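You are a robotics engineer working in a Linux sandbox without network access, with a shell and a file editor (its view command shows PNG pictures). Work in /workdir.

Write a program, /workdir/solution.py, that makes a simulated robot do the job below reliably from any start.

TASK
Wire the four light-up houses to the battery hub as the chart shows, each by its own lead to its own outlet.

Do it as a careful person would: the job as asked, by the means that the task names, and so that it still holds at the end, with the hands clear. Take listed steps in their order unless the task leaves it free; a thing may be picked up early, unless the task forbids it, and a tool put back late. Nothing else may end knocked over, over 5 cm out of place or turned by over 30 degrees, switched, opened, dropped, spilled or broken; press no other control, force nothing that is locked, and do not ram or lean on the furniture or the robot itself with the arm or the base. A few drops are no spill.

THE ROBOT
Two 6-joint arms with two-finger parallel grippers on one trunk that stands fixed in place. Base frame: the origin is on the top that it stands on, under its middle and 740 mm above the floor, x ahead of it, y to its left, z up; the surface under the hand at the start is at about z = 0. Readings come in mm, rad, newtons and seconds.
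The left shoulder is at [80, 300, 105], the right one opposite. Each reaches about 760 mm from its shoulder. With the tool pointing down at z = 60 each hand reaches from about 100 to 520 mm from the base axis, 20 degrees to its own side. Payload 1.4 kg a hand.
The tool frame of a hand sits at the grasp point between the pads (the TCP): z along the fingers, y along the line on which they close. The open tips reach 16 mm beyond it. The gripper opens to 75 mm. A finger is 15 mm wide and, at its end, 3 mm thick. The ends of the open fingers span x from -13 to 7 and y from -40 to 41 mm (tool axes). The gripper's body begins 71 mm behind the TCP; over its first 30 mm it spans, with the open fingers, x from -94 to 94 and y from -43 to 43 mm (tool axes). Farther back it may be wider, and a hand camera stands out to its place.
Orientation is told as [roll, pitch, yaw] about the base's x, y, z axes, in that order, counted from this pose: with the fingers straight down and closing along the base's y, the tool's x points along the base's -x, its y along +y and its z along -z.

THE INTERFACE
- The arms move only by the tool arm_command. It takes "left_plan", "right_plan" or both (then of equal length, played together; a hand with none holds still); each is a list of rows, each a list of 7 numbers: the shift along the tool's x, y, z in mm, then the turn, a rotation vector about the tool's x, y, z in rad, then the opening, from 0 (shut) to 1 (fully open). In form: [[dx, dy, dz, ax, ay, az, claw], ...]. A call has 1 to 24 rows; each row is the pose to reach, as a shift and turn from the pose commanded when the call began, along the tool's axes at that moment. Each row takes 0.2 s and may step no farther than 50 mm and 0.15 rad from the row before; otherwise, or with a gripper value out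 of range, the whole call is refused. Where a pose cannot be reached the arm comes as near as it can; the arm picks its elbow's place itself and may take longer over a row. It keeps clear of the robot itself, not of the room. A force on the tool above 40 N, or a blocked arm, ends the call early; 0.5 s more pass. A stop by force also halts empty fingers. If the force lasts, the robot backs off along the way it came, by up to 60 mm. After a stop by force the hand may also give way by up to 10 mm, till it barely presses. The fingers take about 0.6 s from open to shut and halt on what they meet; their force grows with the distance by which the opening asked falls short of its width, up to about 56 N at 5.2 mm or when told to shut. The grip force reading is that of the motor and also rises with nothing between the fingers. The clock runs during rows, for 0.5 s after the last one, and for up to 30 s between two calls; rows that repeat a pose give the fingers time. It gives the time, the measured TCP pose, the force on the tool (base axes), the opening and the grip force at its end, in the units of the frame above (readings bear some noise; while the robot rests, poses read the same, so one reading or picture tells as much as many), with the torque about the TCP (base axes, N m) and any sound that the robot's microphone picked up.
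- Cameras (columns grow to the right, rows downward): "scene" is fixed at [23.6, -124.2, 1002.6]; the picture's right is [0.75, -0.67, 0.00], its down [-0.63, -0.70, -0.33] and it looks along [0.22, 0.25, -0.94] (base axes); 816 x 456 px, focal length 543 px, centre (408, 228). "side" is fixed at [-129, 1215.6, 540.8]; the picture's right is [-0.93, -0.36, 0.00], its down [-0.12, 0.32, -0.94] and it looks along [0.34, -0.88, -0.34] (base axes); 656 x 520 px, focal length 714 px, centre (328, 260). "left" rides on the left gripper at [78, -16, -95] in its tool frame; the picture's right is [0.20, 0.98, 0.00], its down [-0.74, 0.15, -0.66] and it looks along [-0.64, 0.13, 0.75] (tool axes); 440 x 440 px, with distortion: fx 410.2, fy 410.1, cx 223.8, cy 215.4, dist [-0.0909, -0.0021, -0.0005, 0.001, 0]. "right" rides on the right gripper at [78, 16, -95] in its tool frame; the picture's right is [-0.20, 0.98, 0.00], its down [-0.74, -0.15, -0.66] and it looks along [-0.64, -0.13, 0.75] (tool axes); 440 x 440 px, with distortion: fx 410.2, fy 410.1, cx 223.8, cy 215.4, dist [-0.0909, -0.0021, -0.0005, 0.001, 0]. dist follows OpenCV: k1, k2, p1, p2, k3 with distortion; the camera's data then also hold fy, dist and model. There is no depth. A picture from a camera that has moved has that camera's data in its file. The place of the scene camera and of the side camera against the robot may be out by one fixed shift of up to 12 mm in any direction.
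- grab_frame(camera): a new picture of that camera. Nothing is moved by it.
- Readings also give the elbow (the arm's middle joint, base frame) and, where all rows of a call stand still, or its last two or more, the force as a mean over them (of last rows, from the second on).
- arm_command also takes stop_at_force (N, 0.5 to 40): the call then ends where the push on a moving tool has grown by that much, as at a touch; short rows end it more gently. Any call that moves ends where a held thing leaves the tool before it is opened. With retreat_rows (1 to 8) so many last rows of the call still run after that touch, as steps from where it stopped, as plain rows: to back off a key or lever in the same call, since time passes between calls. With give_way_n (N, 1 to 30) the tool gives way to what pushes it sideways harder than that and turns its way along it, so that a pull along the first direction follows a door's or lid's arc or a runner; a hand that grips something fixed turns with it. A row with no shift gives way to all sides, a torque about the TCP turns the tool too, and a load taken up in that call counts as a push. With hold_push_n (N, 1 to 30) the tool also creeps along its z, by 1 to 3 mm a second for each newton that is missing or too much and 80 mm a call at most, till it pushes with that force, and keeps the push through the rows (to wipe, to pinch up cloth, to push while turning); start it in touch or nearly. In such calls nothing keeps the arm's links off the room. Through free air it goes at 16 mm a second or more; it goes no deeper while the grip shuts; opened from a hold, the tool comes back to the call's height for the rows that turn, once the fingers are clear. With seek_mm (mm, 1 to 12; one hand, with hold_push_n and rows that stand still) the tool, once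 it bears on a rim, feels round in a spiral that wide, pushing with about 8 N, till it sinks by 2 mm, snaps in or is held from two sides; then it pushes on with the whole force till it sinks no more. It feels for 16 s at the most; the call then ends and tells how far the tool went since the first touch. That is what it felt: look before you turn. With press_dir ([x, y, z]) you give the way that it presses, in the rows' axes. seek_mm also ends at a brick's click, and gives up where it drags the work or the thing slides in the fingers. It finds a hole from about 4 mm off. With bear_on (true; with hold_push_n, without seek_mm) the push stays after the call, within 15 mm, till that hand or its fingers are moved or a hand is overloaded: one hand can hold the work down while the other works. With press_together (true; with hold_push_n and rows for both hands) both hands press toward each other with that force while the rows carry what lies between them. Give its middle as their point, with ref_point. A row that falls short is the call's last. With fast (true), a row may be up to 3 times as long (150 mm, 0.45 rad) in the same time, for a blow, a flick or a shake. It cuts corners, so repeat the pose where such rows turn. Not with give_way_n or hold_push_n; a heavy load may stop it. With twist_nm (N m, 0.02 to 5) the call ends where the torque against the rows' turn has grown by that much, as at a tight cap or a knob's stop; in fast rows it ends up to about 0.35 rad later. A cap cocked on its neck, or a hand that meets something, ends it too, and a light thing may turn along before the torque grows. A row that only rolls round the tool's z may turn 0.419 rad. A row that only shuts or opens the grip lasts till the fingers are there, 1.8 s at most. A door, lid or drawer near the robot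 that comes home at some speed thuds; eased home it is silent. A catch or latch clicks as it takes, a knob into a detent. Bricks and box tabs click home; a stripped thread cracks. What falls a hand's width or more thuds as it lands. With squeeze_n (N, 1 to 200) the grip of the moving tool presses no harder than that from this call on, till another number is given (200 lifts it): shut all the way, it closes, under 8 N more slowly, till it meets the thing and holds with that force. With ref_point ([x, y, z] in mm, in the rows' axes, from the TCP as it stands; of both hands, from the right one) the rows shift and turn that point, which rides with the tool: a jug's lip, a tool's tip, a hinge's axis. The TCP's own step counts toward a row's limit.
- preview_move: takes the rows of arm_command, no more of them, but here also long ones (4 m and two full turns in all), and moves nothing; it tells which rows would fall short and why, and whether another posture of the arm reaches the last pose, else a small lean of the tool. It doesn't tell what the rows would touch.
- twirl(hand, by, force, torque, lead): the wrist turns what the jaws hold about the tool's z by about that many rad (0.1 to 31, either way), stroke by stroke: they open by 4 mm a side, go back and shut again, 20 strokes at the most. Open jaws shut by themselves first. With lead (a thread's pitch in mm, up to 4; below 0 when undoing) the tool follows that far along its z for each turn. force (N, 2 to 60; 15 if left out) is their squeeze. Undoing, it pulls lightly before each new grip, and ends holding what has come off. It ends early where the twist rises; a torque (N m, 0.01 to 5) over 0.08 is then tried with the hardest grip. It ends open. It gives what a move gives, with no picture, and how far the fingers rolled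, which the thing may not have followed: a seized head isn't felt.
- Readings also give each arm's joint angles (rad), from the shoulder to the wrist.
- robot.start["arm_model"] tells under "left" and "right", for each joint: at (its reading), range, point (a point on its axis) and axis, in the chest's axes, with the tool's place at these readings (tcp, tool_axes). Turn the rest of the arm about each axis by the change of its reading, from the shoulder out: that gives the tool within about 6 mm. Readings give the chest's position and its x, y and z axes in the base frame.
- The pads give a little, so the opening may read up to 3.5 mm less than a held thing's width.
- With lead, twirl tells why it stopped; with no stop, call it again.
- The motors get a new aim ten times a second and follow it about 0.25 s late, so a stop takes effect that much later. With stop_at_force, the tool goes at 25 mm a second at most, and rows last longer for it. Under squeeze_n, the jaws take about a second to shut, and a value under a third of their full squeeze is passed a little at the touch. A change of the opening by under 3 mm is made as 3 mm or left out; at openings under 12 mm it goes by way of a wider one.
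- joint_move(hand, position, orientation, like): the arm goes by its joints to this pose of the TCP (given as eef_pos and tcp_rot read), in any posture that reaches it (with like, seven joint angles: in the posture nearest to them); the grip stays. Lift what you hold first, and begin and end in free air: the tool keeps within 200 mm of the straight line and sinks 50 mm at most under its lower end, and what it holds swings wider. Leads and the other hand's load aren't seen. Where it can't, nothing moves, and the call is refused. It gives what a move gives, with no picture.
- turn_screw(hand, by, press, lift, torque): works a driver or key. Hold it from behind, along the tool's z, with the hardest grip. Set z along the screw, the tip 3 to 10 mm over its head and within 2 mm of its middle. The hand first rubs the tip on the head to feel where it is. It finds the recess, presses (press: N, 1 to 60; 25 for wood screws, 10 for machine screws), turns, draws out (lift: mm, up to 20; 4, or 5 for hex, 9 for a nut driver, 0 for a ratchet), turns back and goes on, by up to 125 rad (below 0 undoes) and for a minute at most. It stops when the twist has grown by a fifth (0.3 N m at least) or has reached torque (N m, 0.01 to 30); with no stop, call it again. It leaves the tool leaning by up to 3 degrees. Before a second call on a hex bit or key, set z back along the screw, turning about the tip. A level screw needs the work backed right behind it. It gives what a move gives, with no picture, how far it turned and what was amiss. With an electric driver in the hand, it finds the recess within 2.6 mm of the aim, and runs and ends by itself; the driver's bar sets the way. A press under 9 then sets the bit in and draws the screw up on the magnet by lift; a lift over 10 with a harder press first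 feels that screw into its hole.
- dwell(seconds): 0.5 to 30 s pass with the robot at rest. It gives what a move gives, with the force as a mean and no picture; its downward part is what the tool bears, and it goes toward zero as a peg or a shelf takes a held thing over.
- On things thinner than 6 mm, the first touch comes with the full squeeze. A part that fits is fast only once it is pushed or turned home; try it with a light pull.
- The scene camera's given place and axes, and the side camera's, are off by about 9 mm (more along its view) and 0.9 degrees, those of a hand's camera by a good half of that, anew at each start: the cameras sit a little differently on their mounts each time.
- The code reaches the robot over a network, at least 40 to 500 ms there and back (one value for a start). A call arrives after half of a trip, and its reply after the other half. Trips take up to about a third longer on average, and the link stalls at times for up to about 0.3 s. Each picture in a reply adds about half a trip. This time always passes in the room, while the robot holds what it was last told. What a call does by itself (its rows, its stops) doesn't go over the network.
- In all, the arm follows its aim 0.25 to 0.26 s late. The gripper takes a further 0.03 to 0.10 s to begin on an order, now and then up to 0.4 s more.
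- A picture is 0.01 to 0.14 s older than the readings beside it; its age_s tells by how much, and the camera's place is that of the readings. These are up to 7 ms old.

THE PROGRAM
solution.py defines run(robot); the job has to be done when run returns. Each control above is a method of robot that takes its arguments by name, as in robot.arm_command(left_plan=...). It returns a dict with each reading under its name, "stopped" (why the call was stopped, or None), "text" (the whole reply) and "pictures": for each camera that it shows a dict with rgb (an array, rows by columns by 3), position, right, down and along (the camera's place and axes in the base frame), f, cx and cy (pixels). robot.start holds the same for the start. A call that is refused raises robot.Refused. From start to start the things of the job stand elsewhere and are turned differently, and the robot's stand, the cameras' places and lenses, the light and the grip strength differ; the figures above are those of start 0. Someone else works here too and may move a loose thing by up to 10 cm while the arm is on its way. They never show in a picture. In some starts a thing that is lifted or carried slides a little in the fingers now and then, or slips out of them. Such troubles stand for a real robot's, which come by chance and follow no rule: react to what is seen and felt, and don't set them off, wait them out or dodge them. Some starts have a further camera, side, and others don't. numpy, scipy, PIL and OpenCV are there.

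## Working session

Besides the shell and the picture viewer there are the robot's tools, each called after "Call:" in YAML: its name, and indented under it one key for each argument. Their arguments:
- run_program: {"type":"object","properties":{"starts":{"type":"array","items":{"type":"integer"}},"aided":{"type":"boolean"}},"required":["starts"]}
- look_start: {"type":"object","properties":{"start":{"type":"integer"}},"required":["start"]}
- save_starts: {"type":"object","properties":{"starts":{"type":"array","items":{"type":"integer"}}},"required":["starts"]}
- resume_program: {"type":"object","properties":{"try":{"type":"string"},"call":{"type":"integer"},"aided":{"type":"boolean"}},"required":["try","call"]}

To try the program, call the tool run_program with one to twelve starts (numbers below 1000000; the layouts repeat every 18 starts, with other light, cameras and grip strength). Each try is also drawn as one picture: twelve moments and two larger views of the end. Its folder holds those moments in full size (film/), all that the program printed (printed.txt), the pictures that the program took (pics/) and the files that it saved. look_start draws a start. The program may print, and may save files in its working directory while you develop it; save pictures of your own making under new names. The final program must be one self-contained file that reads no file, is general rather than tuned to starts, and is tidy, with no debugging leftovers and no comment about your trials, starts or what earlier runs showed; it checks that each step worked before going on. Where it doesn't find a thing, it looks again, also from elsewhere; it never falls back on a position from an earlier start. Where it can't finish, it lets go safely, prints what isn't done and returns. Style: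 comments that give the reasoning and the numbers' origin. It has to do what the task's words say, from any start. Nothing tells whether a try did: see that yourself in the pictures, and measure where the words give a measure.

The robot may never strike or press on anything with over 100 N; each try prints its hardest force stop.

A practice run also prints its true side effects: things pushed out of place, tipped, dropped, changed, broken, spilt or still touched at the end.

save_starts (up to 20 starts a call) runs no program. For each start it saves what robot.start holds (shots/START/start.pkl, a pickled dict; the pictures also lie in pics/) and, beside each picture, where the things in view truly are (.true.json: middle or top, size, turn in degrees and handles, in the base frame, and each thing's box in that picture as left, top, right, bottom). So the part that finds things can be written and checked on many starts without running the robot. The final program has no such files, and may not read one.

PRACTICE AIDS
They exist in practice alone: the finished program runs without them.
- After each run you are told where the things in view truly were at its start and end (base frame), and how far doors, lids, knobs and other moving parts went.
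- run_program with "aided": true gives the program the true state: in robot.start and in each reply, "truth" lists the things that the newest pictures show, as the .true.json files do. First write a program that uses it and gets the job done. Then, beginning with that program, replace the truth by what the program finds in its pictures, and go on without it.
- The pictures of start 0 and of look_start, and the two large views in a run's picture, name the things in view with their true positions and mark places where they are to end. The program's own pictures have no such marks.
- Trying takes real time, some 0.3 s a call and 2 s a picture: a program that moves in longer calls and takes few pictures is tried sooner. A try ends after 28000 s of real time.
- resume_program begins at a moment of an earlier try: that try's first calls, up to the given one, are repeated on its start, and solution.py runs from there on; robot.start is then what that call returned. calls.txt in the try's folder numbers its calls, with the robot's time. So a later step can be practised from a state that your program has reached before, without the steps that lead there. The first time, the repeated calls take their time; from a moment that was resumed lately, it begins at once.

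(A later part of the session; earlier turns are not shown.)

```bash
cd /workdir; ls -R runs/002_start0 | head -40; head -40 runs/002_start0/printed.txt | cut -c1-600; cat runs/002_start0/calls.txt | cut -c1-200
```

```text
runs/002_start0:
calls.txt
film
film.png
log.pkl
pics
printed.txt
solution.py

runs/002_start0/film:
00_0s.png
01_0s.png
02_7s.png
03_7s.png
04_7s.png
05_12s.png
06_12s.png
07_17s.png
08_17s.png
09_17s.png
10_21s.png
11_21s.png

runs/002_start0/pics:
000_left.json
000_left.png
000_right.json
000_right.png
000_scene.json
000_scene.png
000_side.json
000_side.png
012_left.json
012_left.png
['Refused', 'start']
dict_keys(['stopped', 'text', 'clock', 'left_eef_pos', 'left_tcp_rot', 'left_force', 'left_ft_torque', 'left_grip_width', 'left_grasp_force', 'left_joint angles', 'left_elbow', 'right_eef_pos', 'right_tcp_rot', 'right_force', 'right_ft_torque', 'right_grip_width', 'right_grasp_force', 'right_joint angles', 'right_elbow', 'chest position', 'chest axes', 'truth', 'pictures', 'arm_model'])
cmd [398. 293. 200.] [-0.014  0.007  0.007] err [  1.8   0.  -45.2] [ 0.01 -1.72 -0.  ] None 1.2 0.6 []
clock: 1.2
left_eef_pos: [399.8, 293.0, 154.8]
left_tcp_rot: [-0.014, -0.023, 0.007]
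left_force: [-7.1, 0.4, -3.7]
left_ft_torque: [0.0, -0.06, 0.01]
left_grip_width: 75.0
left_grasp_force: 0.1
left_joint angles: [0.012, 0.435, 0.0, 1.169, 1.513, 1.557, 0.019]
left_elbow: [191.0, 298.0, 343.8]
left hand out of reach, approached as far as the arm can: row 2 (row 2: joint 4 at its end (1 is at the shoulder); short by 18.0 mm and 0.0 rad)
right_eef_pos: [399.5, -293.6, 121.4]
right_tcp_rot: [0.015, 0.016, -0.005]
right_force: [-0.1, -0.4, 0.1]
right_ft_torque: [-0.03, -0.03, 0.01]
right_grip_width: 75.0
right_grasp_force: 0.0
right_joint angles: [0.009, 0.452, 0.0, 1.285, 1.419, 1.555, 0.016]
right_elbow: [195.1, -299.1, 342.2]
left joints allow a turn about the tool's z of: [2.094, -2.094]
chest position: [0.1, -0.1, 104.8]
chest axes: [[1.0, 0.0, 0.0], [0.0, 1.0, 0.0], [0.0, 0.0, 1.0]]
dict_keys(['stopped', 'text', 'clock', 'left_eef_pos', 'left_tcp_rot', 'left_force', 'left_ft_torque', 'left_grip_width', 'left_grasp_force', 'left_joint angles', 'left_elbow', 'left hand out of reach, approached as far as the arm can', 'right_eef_pos', 'right_tcp_rot', 'right_force', 'right_ft_torque', 'right_grip_width', 'right_grasp_force', 'right_joint angles', 'right_elbow', "left joints allow a turn about the tool's z of", 'chest position', 'chest axes', 'truth', 'pictures'])
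cmd [300. 250. 300.] [ 0.   0.5 -0. ] err [  97.5   42.7 -144.8] [ -0.68 -29.45   0.59] None 2.4 0.6 []
cmd [300. 130. 250.] [ 0.   0.5 -0. ] err [ 113.1   47.4 -136.3] [ -1.16 -27.55  -0.83] None 4.2 0.9 []
cmd [330. 130. 250.] [-0.  -0.4  0. ] err [ 109.6   45.  -137.7] [ -0.77 -23.9    0.38] None 6.6 1.2 []
cmd [380. 130. 100.] [-0.  -0.3  0. ] err [167.   46.8 -74.3] [  0.03 -26.7    0.5 ] None 8.5 1.1 []
cmd [400. 130.  50.] [-0.  -0.3  0. ] err [148.2  46.3 -23.5] [  1.48 -20.65  -0.77] stopped in row 2 (left hand): the force on the tool passed its limit at 42 N (the readings are from after the stop); the commanded pose is now the measured one 10.1 1.1 []
cmd [390. 130.  70.] [ 0.  0. -0.] err [152.3  44.2 -22.3] [  1.27 -25.74  -1.2 ] None 11.8 0.9 []
cmd [333. 200.  80.] [ 0.   0.  -0.5] err [193.3  23.5 -26.8] [ -3.39 -33.6    3.88] None 13.6 1.1 []
cmd [333. 200.  40.] [ 0.   0.  -1.1] err [183.9  40.6 -10.6] [ -1.45 -29.41   2.64] None 15.6 1.2 []
dict_keys(['stopped', 'text', 'taken', 'truth', 'pictures']) taken
dict_keys(['stopped', 'text', 'every row is in reach', 'truth', 'pictures']) every row is in reach
clock: 18.9
left_eef_pos: [519.2, 241.4, 29.2]
left_tcp_rot: [0.463, -0.244, -1.141]
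left_force: [0.7, 0.0, 9.2]
left_mean force: [0.34, 0.21, 9.06]
1 1.2 s arm_command
2 2.4 s arm_command
3 4.2 s arm_command
4 6.6 s arm_command
5 8.5 s arm_command
6 10.1 s arm_command
7 11.8 s arm_command
8 13.6 s arm_command
9 15.6 s arm_command
10 16.1 s grab_frame
11 16.9 s preview_move
12 18.9 s dwell
13 20.3 s arm_command
```

View /workdir/runs/002_start0/film.png

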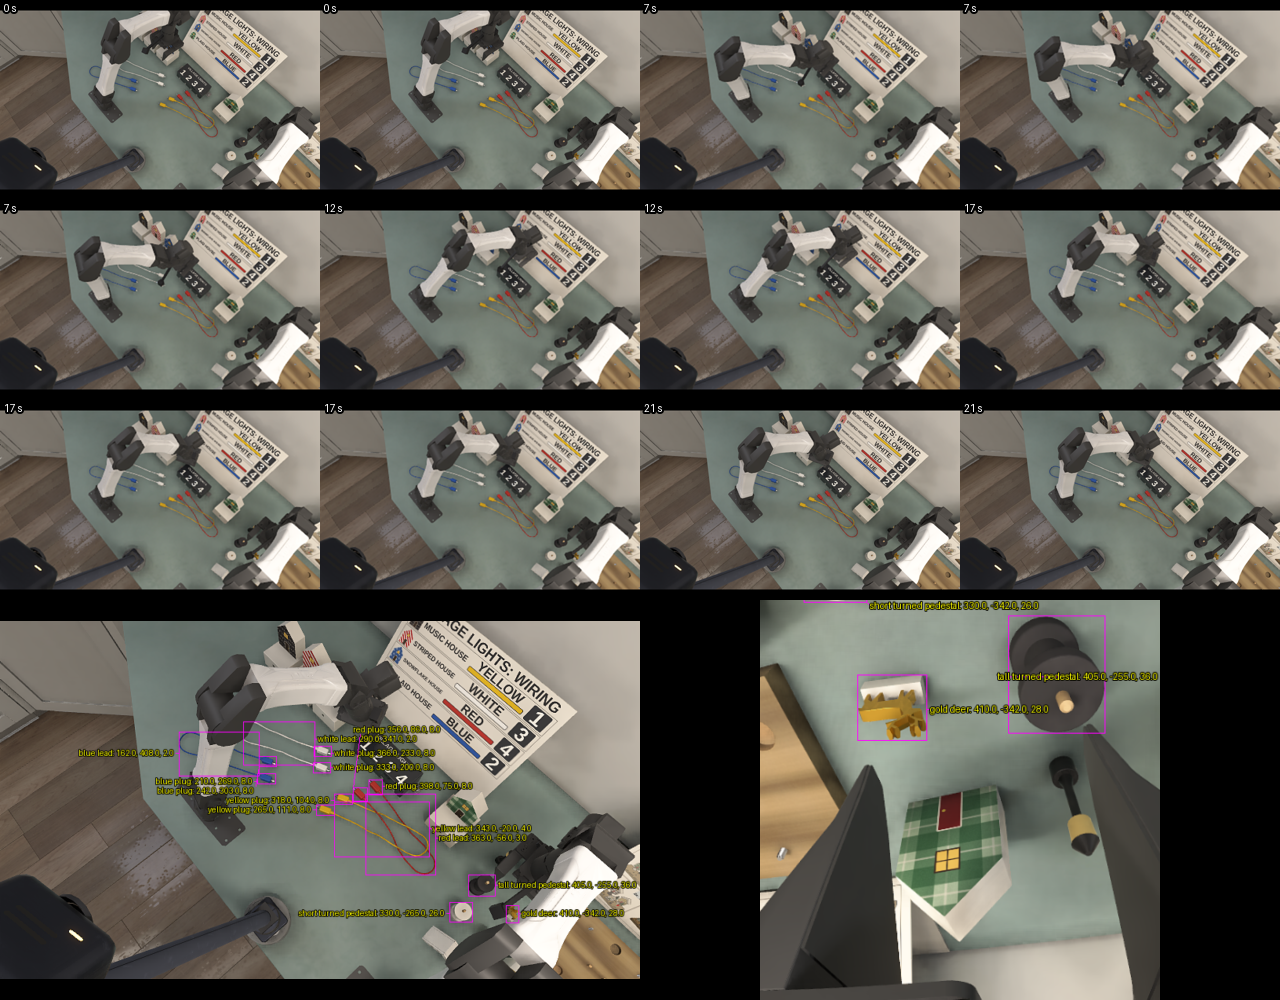

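```bash
cd /workdir; cat > dev/base.py <<'E'
import numpy as np, cv2, pickle, time
from scipy.spatial.transform import Rotation as Rot
R0=np.diag([-1.,1.,-1.])
def rpy2R(r): return Rot.from_euler('xyz',r).as_matrix()@R0
def R2rpy(R): return Rot.from_matrix(R@R0.T).as_euler('xyz')
def rot(v): return cv2.Rodrigues(np.asarray(v,float))[0]
def rotvec(R): return Rot.from_matrix(R).as_rotvec()
def pose_R(yaw,tilt,roll=0.):
    return rot([0,0,yaw])@rot([roll,0,0])@rot([0,-tilt,0])@R0
class Kin:
    def __init__(s,start,side):
        m=start['arm_model'][side];k=[0,1,3,4,5,6];s.k=k
        s.q0=np.array(m['at'])[k];s.lim=np.array(m['range'])[k]
        o=np.array(start['chest position'])
        s.pt=np.array(m['point'])[k]+o;s.ax=np.array(m['axis'])[k];s.ax/=np.linalg.norm(s.ax,axis=1)[:,None]
        s.p0=np.array(m['tcp'])+o;s.R0=Rot.from_matrix(np.array(m['tool_axes']).T).as_matrix()
    def fk(s,q):
        R=np.eye(3);t=np.zeros(3);P=[];A=[]
        for i in range(6):
            P.append(R@s.pt[i]+t);A.append(R@s.ax[i])
            Q=rot(s.ax[i]*(q[i]-s.q0[i]));t=t+R@(s.pt[i]-Q@s.pt[i]);R=R@Q
        p=R@s.p0+t;A=np.array(A);P=np.array(P)
        return p,R@s.R0,np.vstack([np.cross(A,p-P).T,A.T]),P
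    def ik(s,p,R,q=None):
        q=s.q0.copy() if q is None else q.copy()
        for it in range(60):
            a,B,J,_=s.fk(q);e=np.r_[(p-a)/200,rotvec(R@B.T)];J[:3]/=200
            if np.abs(e).max()<2e-4: return q,np.min([q-s.lim[:,0],s.lim[:,1]-q])
            d=np.linalg.solve(J.T@J+1e-3*np.eye(6),J.T@e);q+=d*min(1,.4/np.abs(d).max())
        return q,-9
class Arm:
    def __init__(s,robot,side):
        s.robot=robot;s.side=side;s.r=robot.start;s.kin=Kin(robot.start,side)
        s.p,s.R=s.meas();s.g=1.
    def q(s): return np.array(s.r[s.side+'_joint angles'])[s.kin.k]
    def meas(s): return np.array(s.r[s.side+'_eef_pos'],float),rpy2R(s.r[s.side+'_tcp_rot'])
    def go(s,p,R=None,g=None,step=40,hold=0,joint=False,**kw):
        p=np.array(p,float);R=s.R if R is None else R;g=s.g if g is None else g
        d=p-s.p;w=rotvec(R@s.R.T)
        n=max(1,int(np.ceil(max(np.linalg.norm(d)/step,np.linalg.norm(w)/.12))))
        if joint:
            q0,_=s.kin.ik(s.p,s.R,s.q());q1,m=s.kin.ik(p,R,q0);assert m>0,(m,q1)
            n=int(n*1.3)+1
            path=[s.kin.fk(q0+(q1-q0)*k/n)[:2] for k in range(1,n+1)]
        else:
            path=[(s.p+d*k/n,rot(w*k/n)@s.R) for k in range(1,n+1)]
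            q=s.q()
            for a,B in path:
                q,m=s.kin.ik(a,B,q);assert m>0,(a,m,q)
        path+=[path[-1]]*hold
        while path:
            part,path=path[:24],path[24:]
            rows=[[float(x) for x in [*(s.R.T@(a-s.p)),*rotvec(s.R.T@B),g]] for a,B in part]
            s.r=s.robot.arm_command(**{s.side+'_plan':rows},**kw)
            s.p,s.R=part[-1];s.g=g
            if s.r['stopped']:
                s.p,s.R=s.meas();break
        return s.r
E
python3 -c "
exec(open('dev/base.py').read())
st=pickle.load(open('shots/0/start.pkl','rb'))
k=Kin(st,'left')
log=pickle.load(open('runs/002_start0/log.pkl','rb'))
for r in log:
    p,R,_,_=k.fk(np.array(r['left_joint angles'])[k.k]);print((p-r['left_eef_pos']).round(1),rotvec(R@rpy2R(r['left_tcp_rot']).T).round(3))
for tilt in (-.6,-.3,0,.2,.35,.5,.8):
  print('tilt',tilt)
  for z in (12,30,60,100,150,200,250,300):
    ok=[r for r in range(40,700,10) if k.ik(np.array([60+r,300,z]),pose_R(0,tilt))[1]>.05]
    print('  z',z,(ok[0],ok[-1]) if ok else None,end='')
  print()
"
```

```text
[ 0.3 -0.3  0. ] [-0.    -0.001  0.   ]
[-0.   0.  -0.3] [0.    0.002 0.   ]
[ 0.6 -0.2 -0.2] [-0. -0. -0.]
[ 0.2 -0.6  0.3] [-0.    -0.001 -0.001]
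[-0.3 -0.2 -0.1] [-0.     0.    -0.001]
[-0.5 -0.4 -0.6] [-0.     0.001  0.   ]
[-0.3  0.2 -0.6] [0.002 0.002 0.001]
[ 0.   0.3 -0.4] [0.    0.001 0.001]
[ 0.4  0.5 -0.4] [ 0.002 -0.001  0.001]
[ 0.2  0.4 -0.1] [0.001 0.001 0.002]
tilt -0.6
  z 12 (40, 260)  z 30 (40, 230)  z 60 (40, 190)  z 100 None  z 150 None  z 200 None  z 250 None  z 300 None
tilt -0.3
  z 12 (40, 360)  z 30 (40, 350)  z 60 (40, 310)  z 100 (70, 240)  z 150 None  z 200 None  z 250 None  z 300 None
tilt 0
  z 12 (40, 460)  z 30 (40, 450)  z 60 (40, 430)  z 100 (50, 400)  z 150 (140, 320)  z 200 None  z 250 None  z 300 None
tilt 0.2
  z 12 (40, 510)  z 30 (40, 510)  z 60 (40, 500)  z 100 (50, 470)  z 150 (100, 430)  z 200 (190, 340)  z 250 None  z 300 None
tilt 0.35
  z 12 (40, 550)  z 30 (40, 550)  z 60 (40, 530)  z 100 (50, 520)  z 150 (80, 480)  z 200 (130, 430)  z 250 (280, 290)  z 300 None
tilt 0.5
  z 12 (60, 590)  z 30 (50, 580)  z 60 (40, 570)  z 100 (50, 560)  z 150 (70, 530)  z 200 (100, 490)  z 250 (160, 430)  z 300 None
tilt 0.8
  z 12 (140, 660)  z 30 (130, 660)  z 60 (120, 650)  z 100 (90, 640)  z 150 (50, 610)  z 200 (60, 580)  z 250 (100, 540)  z 300 (130, 490)
```

```bash
cd /workdir; cat > solution.py <<'E'
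exec(open('/workdir/dev/base.py').read())
def run(robot):
    L=Arm(robot,'left')
    log=[];pics=[]
    def go(*a,**k):
        r=L.go(*a,**k);log.append(r)
        p,R=L.meas()
        print('cmd',L.p.round(1),'err',(p-L.p).round(1),np.degrees(rotvec(R@L.R.T)).round(2),r['stopped'],r['clock'],r['left_force'],r['left_grip_width'],r['left_grasp_force'])
        return r
    def pic(c='left'):
        r=robot.grab_frame(camera=c);pics.append(dict(r['pictures'][c],cam=c,truth=r.get('truth'),read=L.r))
    go([340,280,160],pose_R(0,.15),joint=True);pic()
    go([400,130,200],pose_R(-.3,.6),joint=True);pic()
    go([380,130,100],pose_R(-.2,.3),joint=True);pic()
    go([400,130,50],pose_R(0,.3));pic()
    go([410,130,40],pose_R(0,.0));pic()
    go([410,130,40],pose_R(0,.0),g=0.);pic()
    go([333,200,80],pose_R(-.5,.0),g=1);pic()
    go([333,200,50],pose_R(-1.1,.0),g=.5);pic()
    go([333,200,25],pose_R(-1.1,.0),g=.5);pic()
    go([333,200,120]);
    go([390,290,50],pose_R(0,.3));pic()
    go([390,290,50],pose_R(0,.0));pic()
    go([300,200,150],pose_R(-1.8,0),g=1,joint=True);pic()
    go([300,200,200],rot([0,-.4,0])@pose_R(-1.9,-.4),g=1,joint=True);pic()
    pic('scene')
    pickle.dump(pics,open('pics.pkl','wb'))
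E
cat > dev/tile.py <<'E'
import sys,cv2,numpy as np,glob
def tile(ims,cols,out,size=None,labels=None):
    if size: ims=[cv2.resize(i,(size,int(size*i.shape[0]/i.shape[1])),interpolation=cv2.INTER_AREA if size<i.shape[1] else cv2.INTER_CUBIC) for i in ims]
    H=max(i.shape[0] for i in ims);W=max(i.shape[1] for i in ims);rows=-(-len(ims)//cols)
    o=np.zeros((rows*H,cols*W,3),np.uint8)
    for k,i in enumerate(ims):
        y,x=k//cols*H,k%cols*W;o[y:y+i.shape[0],x:x+i.shape[1]]=i
        cv2.putText(o,str(labels[k] if labels else k),(x+4,y+16),0,.5,(0,255,255),1)
    cv2.imwrite(out,o)
if __name__=='__main__':
    fs=sys.argv[3:];tile([cv2.imread(f) for f in fs],int(sys.argv[1]),'/workdir/dev/t.png',int(sys.argv[2]),[f.split('/')[-1][:-4] for f in fs])
E
```

```text
(no output)
```

Call:
run_program:
  starts: [0]
  aided: true

```text
start 0: the program ran to its end; ended at 41 s after 28 calls; force stops 0; side effects: none; picture: runs/003_start0/film.png
truly, at the start (base frame, mm): yellow lead middle [343.0, -20.0, 4.0]; yellow plug middle [265.0, 111.0, 8.0], turned 140.0 degrees; yellow plug middle [318.0, 104.0, 8.0], turned -110.0 degrees; white lead middle [290.0, 341.0, 2.0]; white plug middle [333.0, 200.0, 8.0], turned -78.0 degrees; white plug middle [366.0, 233.0, 8.0], turned -62.0 degrees; red lead middle [363.0, -56.0, 3.0]; red plug middle [356.0, 86.0, 8.0], turned -89.0 degrees; red plug middle [398.0, 75.0, 8.0], turned 49.0 degrees; blue lead middle [162.0, 408.0, 2.0]; blue plug middle [210.0, 269.0, 8.0], turned -66.0 degrees; blue plug middle [242.0, 303.0, 8.0], turned -69.0 degrees; tall turned pedestal middle [405.0, -255.0, 36.0], turned 0.0 degrees; gold deer middle [410.0, -342.0, 28.0], turned -95.0 degrees; short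 turned pedestal middle [330.0, -265.0, 26.0], turned 0.0 degrees; short turned pedestal middle [330.0, -342.0, 26.0], turned 0.0 degrees
truly, at the end (base frame, mm): yellow lead middle [343.0, -20.0, 4.0]; yellow plug middle [265.0, 111.0, 8.0], turned 140.0 degrees; yellow plug middle [318.0, 104.0, 8.0], turned -110.0 degrees; white lead middle [290.0, 341.0, 2.0]; white plug middle [333.0, 200.0, 8.0], turned -78.0 degrees; white plug middle [366.0, 233.0, 8.0], turned -62.0 degrees; red lead middle [363.0, -56.0, 3.0]; red plug middle [356.0, 86.0, 8.0], turned -89.0 degrees; red plug middle [398.0, 75.0, 8.0], turned 49.0 degrees; blue lead middle [162.0, 408.0, 2.0]; blue plug middle [210.0, 269.0, 8.0], turned -66.0 degrees; blue plug middle [242.0, 303.0, 8.0], turned -69.0 degrees; tall turned pedestal middle [405.0, -255.0, 36.0], turned 0.0 degrees; gold deer middle [410.0, -342.0, 28.0], turned -95.0 degrees; short turned pedestal middle [330.0, -265.0, 26.0], turned 0.0 degrees; short turned pedestal middle [330.0, -342.0, 26.0], turned 0.0 degrees
cmd [340. 280. 160.] err [-0.7 -0.3  0.5] [-0.79  1.21 -0.63] None 1.4 [3.4, 1.4, 2.8] 75.0 0.1
cmd [400. 130. 200.] err [ -6.6   1.8 -14.4] [ 1.26  3.45 -1.05] None 4.6 [-0.2, 0.4, -3.0] 75.0 0.1
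cmd [380. 130. 100.] err [5.1 1.  8.6] [-0.01 -1.87 -1.02] None 7.2 [0.0, 0.7, 0.6] 75.0 0.0
cmd [400. 130.  50.] err [-6.7 -0.6  6.3] [-0.2   0.81 -2.36] None 9.4 [0.1, -0.7, 1.8] 75.0 0.1
cmd [410. 130.  40.] err [-3.9 -1.9 11.3] [ 0.29 -1.37  0.52] None 11.9 [-7.8, 1.4, 1.3] 75.0 0.2
cmd [410. 130.  40.] err [-3.7  3.  11.2] [ 0.69 -0.57  0.52] None 14.5 [-5.8, 1.7, 2.2] 0.0 39.2
cmd [333. 200.  80.] err [-0.6 -5.8 -2.9] [-0.29  0.93  1.95] None 17.3 [4.9, -3.7, 0.6] 75.0 0.1
cmd [333. 200.  50.] err [-2.  -0.2 -4.2] [0.2  1.93 2.54] None 20.3 [5.4, -2.9, 0.4] 38.0 0.0
cmd [333. 200.  25.] err [-3.5  1.3  3.3] [-0.15  1.15  1.04] None 22.3 [2.7, -0.7, 1.7] 38.0 0.0
cmd [333. 200. 120.] err [ 6.7 -2.  -9.2] [-0.97 -0.37  0.8 ] None 24.6 [0.8, 0.0, -2.0] 38.0 0.0
cmd [390. 290.  50.] err [-1.2 -2.  -1.7] [-0.15  1.26 -1.83] None 27.8 [5.5, -0.1, 1.1] 38.0 0.0
cmd [390. 290.  50.] err [-15.2  -2.1   6.8] [0.16 1.72 0.68] None 30.1 [-10.2, -0.9, 1.5] 38.0 0.1
cmd [300. 200. 150.] err [ 6.1 -0.9 -1.3] [ 0.03 -0.42  2.  ] None 36.0 [5.1, -1.2, 2.5] 75.0 0.1
cmd [300. 200. 200.] err [-0.8 -2.7 -5.4] [-0.19  3.   -0.53] None 39.4 [4.2, -4.2, 2.9] 75.0 0.1
```

```bash
cd /workdir; ls runs/003_start0/pics | grep png | tr '\n' ' '; python3 dev/tile.py 4 440 $(ls runs/003_start0/pics/*_left.png | tail -n +2 | head -12)
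```

```text
000_left.png 000_right.png 000_scene.png 000_side.png 002_left.png 004_left.png 007_left.png 009_left.png 012_left.png 014_left.png 017_left.png 019_left.png 022_left.png 026_left.png 028_left.png 031_left.png 033_left.png 034_scene.png 
```

View /workdir/dev/t.png

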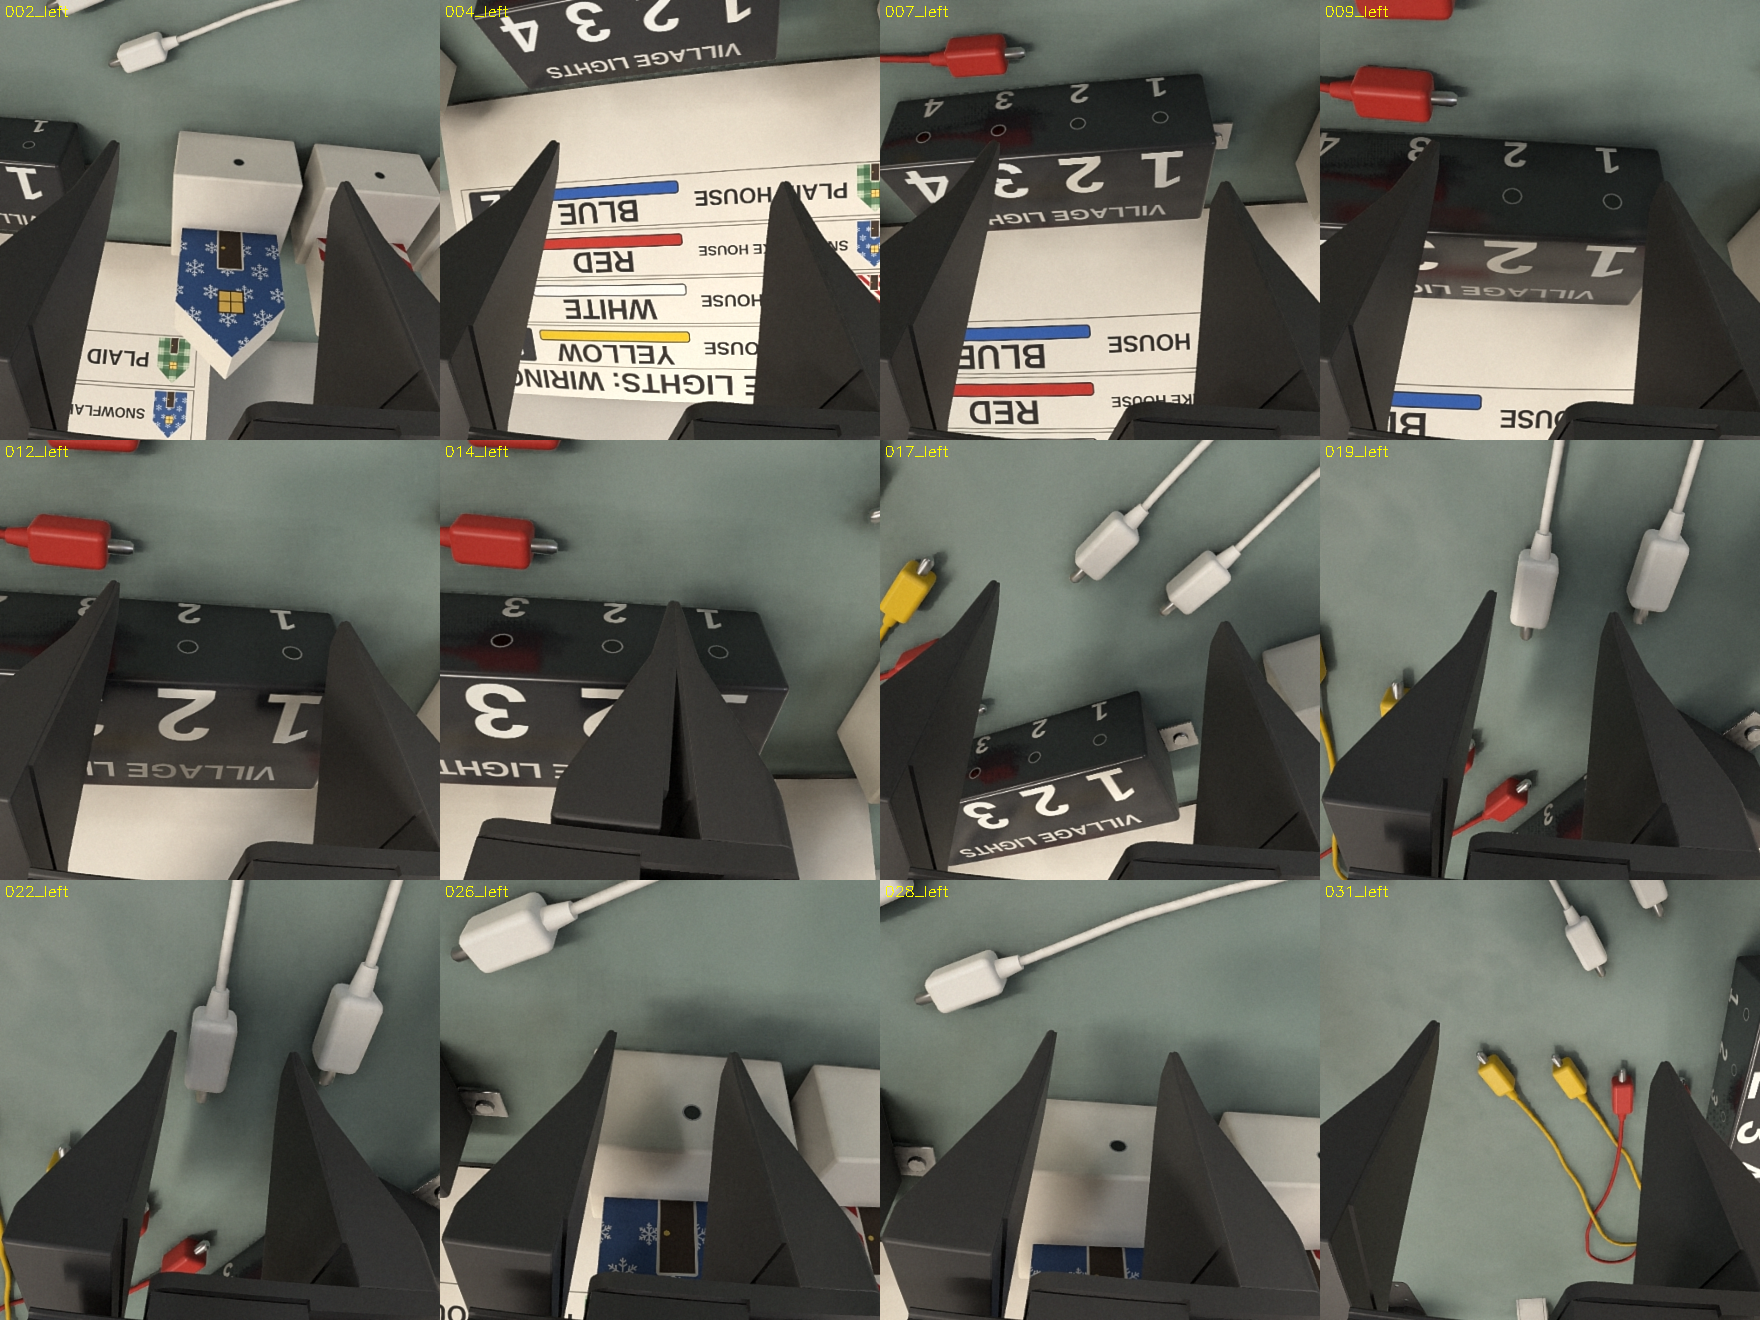

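```bash
cd /workdir; cat > solution.py <<'E'
exec(open('/workdir/dev/base.py').read())
def run(robot):
    L=Arm(robot,'left')
    log=[];pics=[]
    def pic(c='left'):
        r=robot.grab_frame(camera=c);pics.append(dict(r['pictures'][c],cam=c,truth=r.get('truth'),read=L.r,n=len(log)))
    L.go([340,280,160],pose_R(0,.15),joint=True)
    L.go([350,130,110],pose_R(-.2,.2),joint=True)
    q0,_=L.kin.ik(L.p,L.R,L.q())
    sg=np.array([1,1,1,-1,1,1])*np.array([.6,.6,.8,1.3,1.3,1.3])
    seq=list(np.arange(0,.061,.01))+list(np.arange(.055,-.061,-.005))+list(np.arange(-.055,.061,.005))+[.05,.04,.03,.02,.01,0]
    for i,a in enumerate(seq):
        q=q0+sg*a;p,R,_,_=L.kin.fk(q)
        r=L.go(p,R)
        qm,_=L.kin.ik(*L.meas(),L.q())
        log.append((q,qm,L.q(),r['left_force'],r['left_ft_torque'],r['clock']))
        if i%4==2: pic()
    for k in range(3):
        L.r=robot.dwell(seconds=1);print(L.meas()[0])
    pickle.dump((log,pics),open('log.pkl','wb'))
E
```

```text
(no output)
```

Call:
run_program:
  starts: [0,2]

```text
start 0: the program ran to its end; ended at 96 s after 81 calls; force stops 0; side effects: none; picture: runs/004_start0/film.png
truly, at the start (base frame, mm): yellow lead middle [343.0, -20.0, 4.0]; yellow plug middle [265.0, 111.0, 8.0], turned 140.0 degrees; yellow plug middle [318.0, 104.0, 8.0], turned -110.0 degrees; white lead middle [290.0, 341.0, 2.0]; white plug middle [333.0, 200.0, 8.0], turned -78.0 degrees; white plug middle [366.0, 233.0, 8.0], turned -62.0 degrees; red lead middle [363.0, -56.0, 3.0]; red plug middle [356.0, 86.0, 8.0], turned -89.0 degrees; red plug middle [398.0, 75.0, 8.0], turned 49.0 degrees; blue lead middle [162.0, 408.0, 2.0]; blue plug middle [210.0, 269.0, 8.0], turned -66.0 degrees; blue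 plug middle [242.0, 303.0, 8.0], turned -69.0 degrees; tall turned pedestal middle [405.0, -255.0, 36.0], turned 0.0 degrees; gold deer middle [410.0, -342.0, 28.0], turned -95.0 degrees; short turned pedestal middle [330.0, -265.0, 26.0], turned 0.0 degrees; short turned pedestal middle [330.0, -342.0, 26.0], turned 0.0 degrees
truly, at the end (base frame, mm): yellow lead middle [343.0, -20.0, 4.0]; yellow plug middle [265.0, 111.0, 8.0], turned 140.0 degrees; yellow plug middle [318.0, 104.0, 8.0], turned -110.0 degrees; white lead middle [290.0, 341.0, 2.0]; white plug middle [333.0, 200.0, 8.0], turned -78.0 degrees; white plug middle [366.0, 233.0, 8.0], turned -62.0 degrees; red lead middle [363.0, -56.0, 3.0]; red plug middle [356.0, 86.0, 8.0], turned -89.0 degrees; red plug middle [398.0, 75.0, 8.0], turned 49.0 degrees; blue lead middle [162.0, 408.0, 2.0]; blue plug middle [210.0, 269.0, 8.0], turned -66.0 degrees; blue plug middle [242.0, 303.0, 8.0], turned -69.0 degrees; tall turned pedestal middle [405.0, -255.0, 36.0], turned 0.0 degrees; gold deer middle [410.0, -342.0, 28.0], turned -95.0 degrees; short turned pedestal middle [330.0, -265.0, 26.0], turned 0.0 degrees; short turned pedestal middle [330.0, -342.0, 26.0], turned 0.0 degrees
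[348.  129.6 100.5]
[348.1 129.8 100.9]
[348.3 129.8 101.2]

start 2: the program ran to its end; ended at 66 s after 81 calls; force stops 0; side effects: none; picture: runs/004_start2/film.png
truly, at the start (base frame, mm): yellow lead middle [158.0, -63.0, 2.0]; yellow plug middle [178.0, 84.0, 8.0], turned -109.0 degrees; yellow plug middle [215.0, 56.0, 8.0], turned -88.0 degrees; white lead middle [370.0, 280.0, 3.0]; white plug middle [306.0, 155.0, 8.0], turned -119.0 degrees; white plug middle [352.0, 148.0, 8.0], turned -108.0 degrees; red lead middle [298.0, -97.0, 2.0]; red plug middle [326.0, 48.0, 8.0], turned -104.0 degrees; red plug middle [363.0, 18.0, 8.0], turned -120.0 degrees; blue lead middle [372.0, 378.0, 2.0]; blue plug middle [340.0, 234.0, 8.0], turned -99.0 degrees; blue plug middle [385.0, 247.0, 8.0], turned -102.0 degrees; tall turned pedestal middle [405.0, -305.0, 36.0], turned 0.0 degrees; short turned pedestal middle [330.0, -315.0, 26.0], turned 0.0 degrees; lamp post middle [490.0, -298.0, 41.0], turned 0.0 degrees; gold deer middle [410.0, -392.0, 28.0], turned -95.0 degrees
truly, at the end (base frame, mm): yellow lead middle [158.0, -63.0, 2.0]; yellow plug middle [178.0, 84.0, 8.0], turned -109.0 degrees; yellow plug middle [215.0, 56.0, 8.0], turned -88.0 degrees; white lead middle [370.0, 280.0, 3.0]; white plug middle [306.0, 155.0, 8.0], turned -119.0 degrees; white plug middle [352.0, 148.0, 8.0], turned -108.0 degrees; red lead middle [298.0, -97.0, 2.0]; red plug middle [326.0, 48.0, 8.0], turned -104.0 degrees; red plug middle [363.0, 18.0, 8.0], turned -120.0 degrees; blue lead middle [372.0, 378.0, 2.0]; blue plug middle [340.0, 234.0, 8.0], turned -99.0 degrees; blue plug middle [385.0, 247.0, 8.0], turned -102.0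 degrees; tall turned pedestal middle [405.0, -305.0, 36.0], turned 0.0 degrees; short turned pedestal middle [330.0, -315.0, 26.0], turned 0.0 degrees; lamp post middle [490.0, -298.0, 41.0], turned 0.0 degrees; gold deer middle [410.0, -392.0, 28.0], turned -95.0 degrees
[347.1 129.9  97.3]
[347.3 129.9  97.6]
[347.7 130.   97.7]
```

```bash
cd /workdir; python3 -c "import matplotlib; print(matplotlib.__version__)"; cat > dev/plot.py <<'E'
import numpy as np,cv2
def plot(series,W=420,H=300,title=''):
    im=np.full((H,W,3),255,np.uint8)
    X=np.concatenate([np.asarray(s[0],float) for s in series]);Y=np.concatenate([np.asarray(s[1],float) for s in series])
    x0,x1,y0,y1=X.min(),X.max()+1e-9,Y.min(),Y.max()+1e-9
    f=lambda x,y:(int(45+(x-x0)/(x1-x0)*(W-55)),int(H-20-(y-y0)/(y1-y0)*(H-40)))
    if y0<0<y1: cv2.line(im,f(x0,0),f(x1,0),(200,200,200))
    cols=[(255,0,0),(0,0,255),(0,150,0),(0,150,200),(200,0,200),(0,0,0)]
    for k,s in enumerate(series):
        P=[f(a,b) for a,b in zip(s[0],s[1])]
        for i,p in enumerate(P):
            cv2.circle(im,p,2,cols[k%6],-1)
            if i and len(s)<3: cv2.line(im,P[i-1],p,cols[k%6],1)
    for t,p in ((f'{y1:.3g}',(0,25)),(f'{y0:.3g}',(0,H-20)),(f'{x0:.3g}',(40,H-4)),(f'{x1:.3g}',(W-50,H-4)),(title,(W//3,12))): cv2.putText(im,t,p,0,.4,(0,0,0))
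    return im
E
python3 -c "
import pickle,numpy as np,cv2,sys
sys.path.insert(0,'dev')
from plot import *
D=[pickle.load(open(f'runs/004_start{s}/log.pkl','rb'))[0] for s in (0,2)]
ims=[plot([([l[0][j]*1e3 for l in d],[(l[1][j]-l[0][j])*1e3 for l in d]) for d in D],title=f'j{j} err mrad') for j in range(6)]
cv2.imwrite('dev/t.png',np.vstack([np.hstack(ims[:3]),np.hstack(ims[3:])]))
"
```

```text
Traceback (most recent call last):
  File "<string>", line 1, in <module>
    import matplotlib; print(matplotlib.__version__)
    ^^^^^^^^^^^^^^^^^
ModuleNotFoundError: No module named 'matplotlib'
```

View /workdir/dev/t.png

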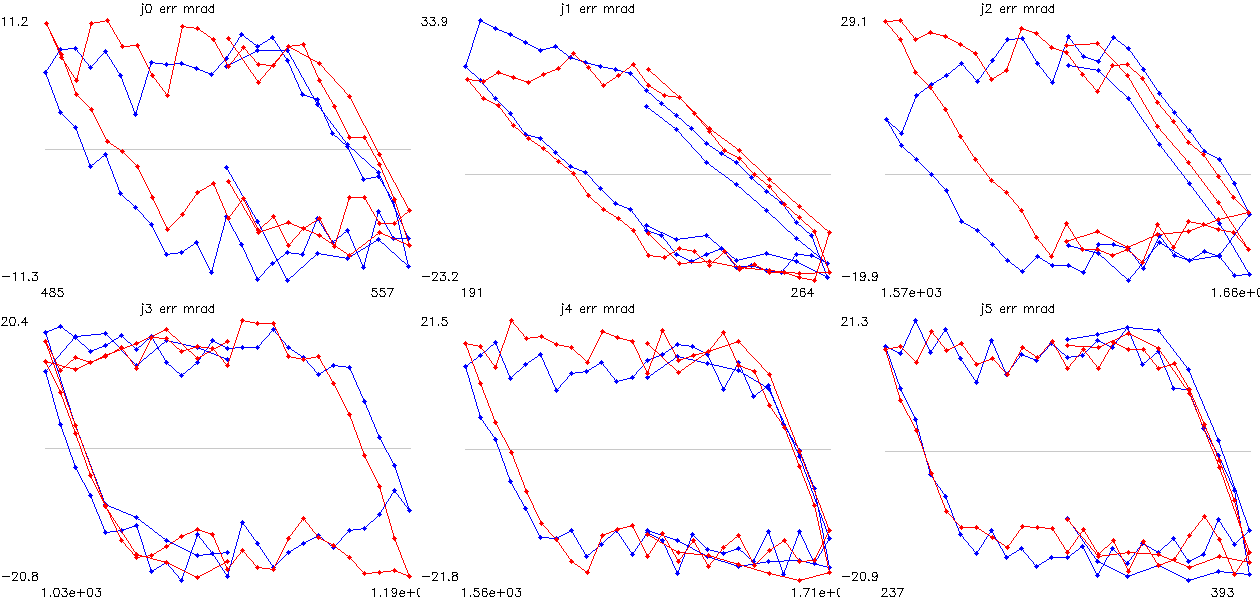

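```bash
cd /workdir; python3 -c "
import sys
sys.path.insert(0,'dev')
from plot import *
exec(open('dev/base.py').read())
S=[[] for j in range(6)]
for s in (0,2):
    k=Kin(pickle.load(open(f'shots/{s}/start.pkl','rb')),'left')
    d=pickle.load(open(f'runs/004_start{s}/log.pkl','rb'))[0]
    T=[];E=[]
    for q,qm,qr,F,M,t in d:
        J=k.fk(qm)[2];J[:3]/=1000
        T.append(J.T@np.r_[F,M]);E.append(qm-q)
    T=np.array(T);E=np.array(E)
    for j in range(6):
        S[j].append((E[:,j]*1e3,T[:,j],1));print(s,j,np.polyfit(E[:,j],T[:,j],1).round(2),np.corrcoef(E[:,j],T[:,j])[0,1].round(2))
ims=[plot(S[j],title=f'j{j} tau vs err') for j in range(6)]
cv2.imwrite('dev/t.png',np.vstack([np.hstack(ims[:3]),np.hstack(ims[3:])]))
"
```

```text
0 0 [33.64  0.  ] 0.81
0 1 [38.19 -0.08] 0.86
0 2 [ 4.182e+01 -4.000e-02] 0.86
0 3 [-3.35  0.02] -0.14
0 4 [-6.21 -0.  ] -0.71
0 5 [ 6.91 -0.01] 0.94
2 0 [36.37 -0.04] 0.8
2 1 [46.52  0.13] 0.95
2 2 [45.18 -0.1 ] 0.9
2 3 [-3.03  0.03] -0.22
2 4 [-5.14 -0.01] -0.65
2 5 [ 7.63 -0.  ] 0.96
```

View /workdir/dev/t.png

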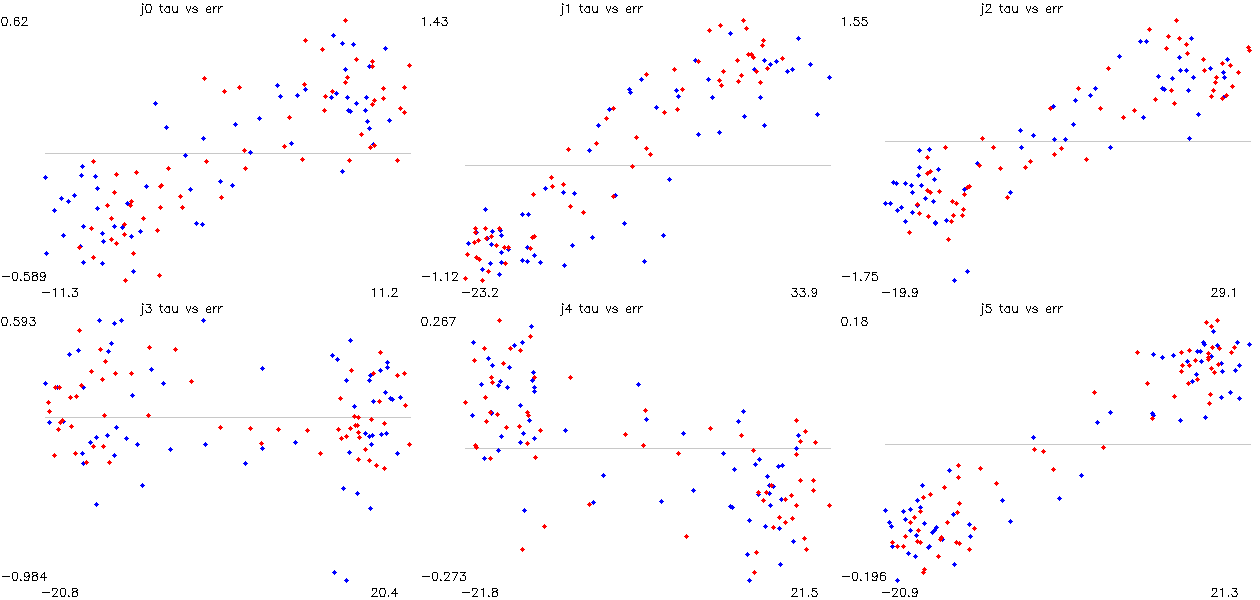

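```bash
cd /workdir; python3 -c "
import cv2,numpy as np
def z(f,x,y,w,h,s):
    i=cv2.imread(f)[y:y+h,x:x+w];i=cv2.resize(i,None,fx=s,fy=s,interpolation=cv2.INTER_CUBIC)
    return i
a=z('runs/003_start0/pics/007_left.png',0,20,400,220,4)
b=z('runs/003_start0/pics/012_left.png',0,60,160,90,5)
c=z('runs/003_start0/pics/026_left.png',0,0,160,90,5)
o=np.vstack([a,np.hstack([b,c])]);o=(255*(o/255.)**.7).astype(np.uint8)
cv2.imwrite('dev/t.png',o)"
```

```text
(no output)
```

View /workdir/dev/t.png

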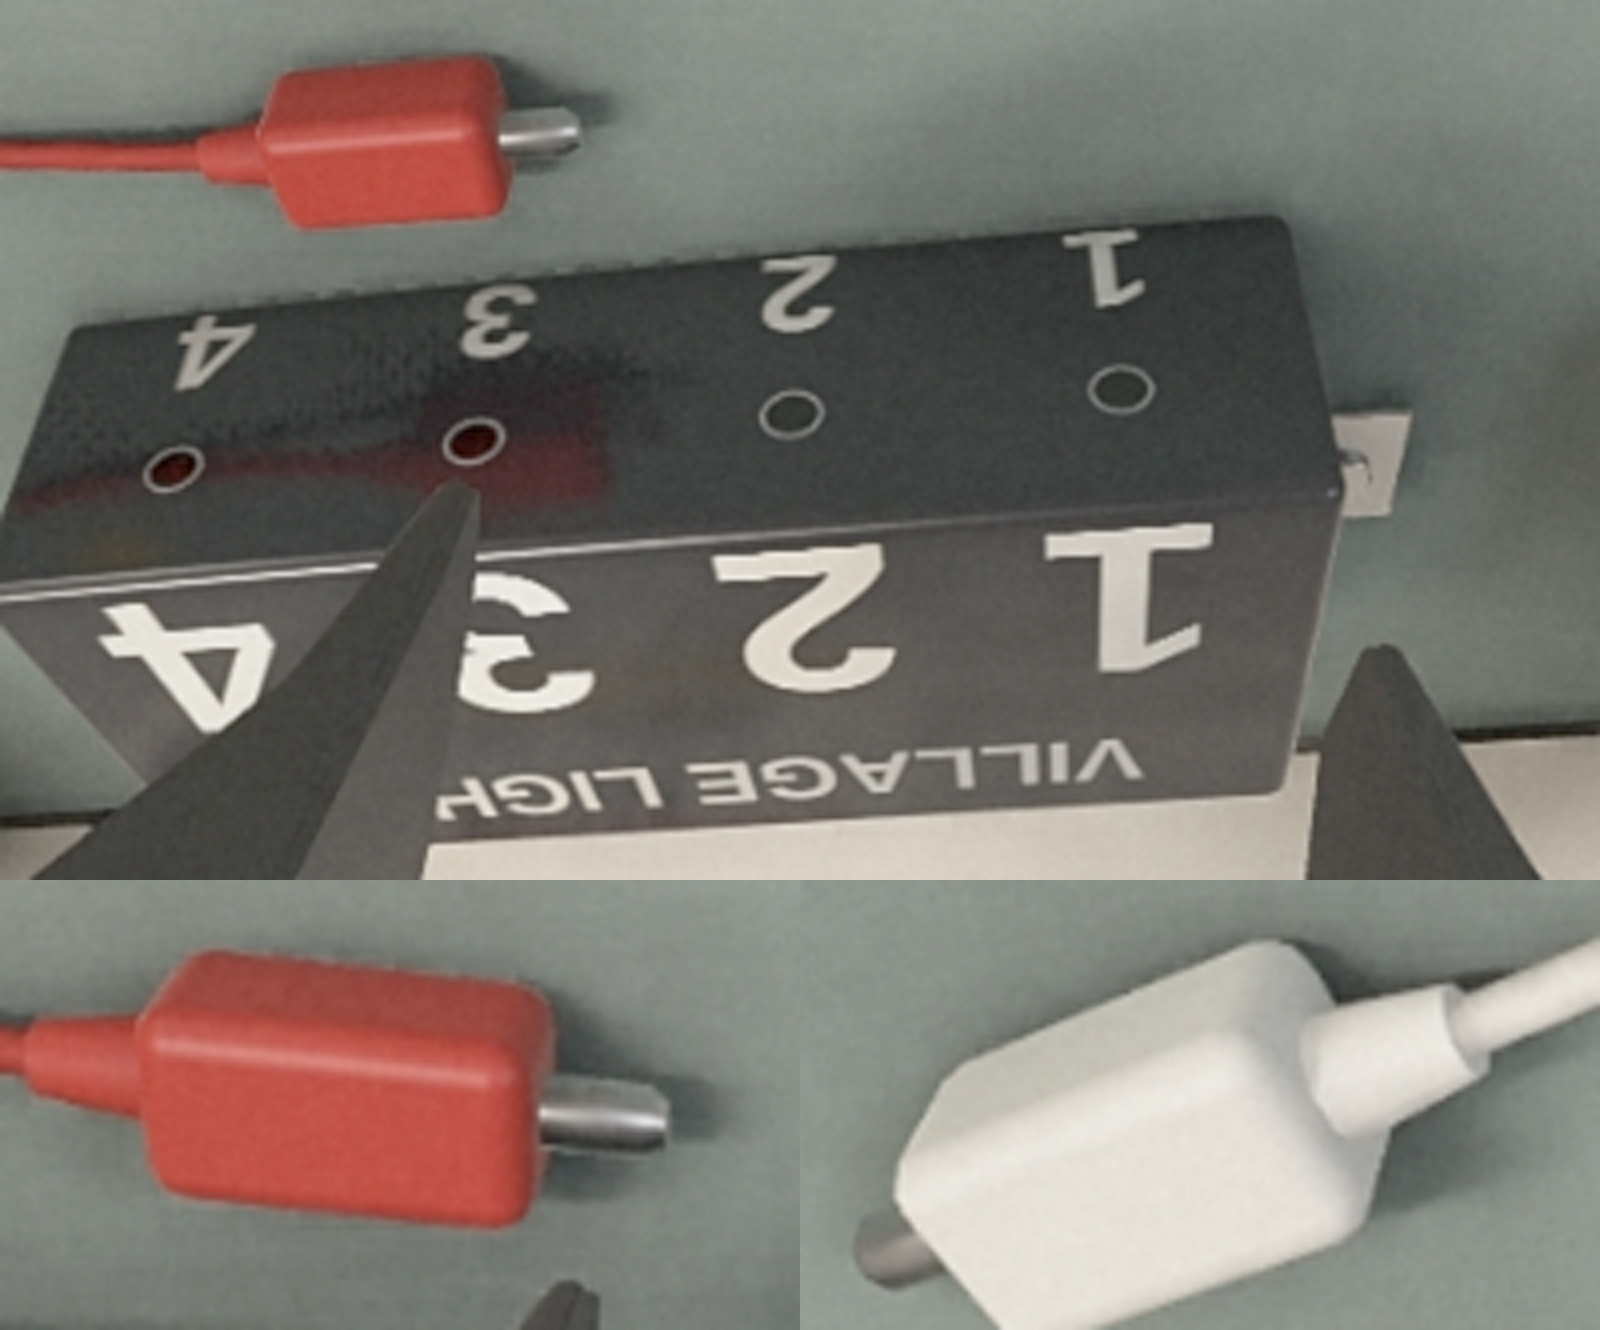

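```bash
cd /workdir; fc-list 2>/dev/null | head; find / -name "*.ttf" 2>/dev/null | head
python3 -c "
import cv2,numpy as np
def z(f,x,y,w,h,s):
    i=cv2.imread(f)[y:y+h,x:x+w];i=cv2.resize(i,None,fx=s,fy=s,interpolation=cv2.INTER_CUBIC)
    return i
a=z('runs/003_start0/pics/002_left.png',90,20,300,400,3)
b=z('shots/0/pics/000_left.png',110,40,240,400,3)
o=np.hstack([a,b])
cv2.imwrite('dev/t.png',o)"; python3 dev/tile.py 4 330 $(ls runs/004_start0/pics/*_left.png | sed -n '2p;5p;8p;11p'); cp dev/t.png dev/t2.png;python3 -c "
import cv2,numpy as np
def z(f,x,y,w,h,s):
    i=cv2.imread(f)[y:y+h,x:x+w];i=cv2.resize(i,None,fx=s,fy=s,interpolation=cv2.INTER_CUBIC)
    return i
a=z('runs/003_start0/pics/002_left.png',90,20,300,400,3)
b=z('shots/0/pics/000_left.png',110,40,240,400,3)
o=np.hstack([a,b])
cv2.imwrite('dev/t.png',o)"
```

```text
(no output)
```

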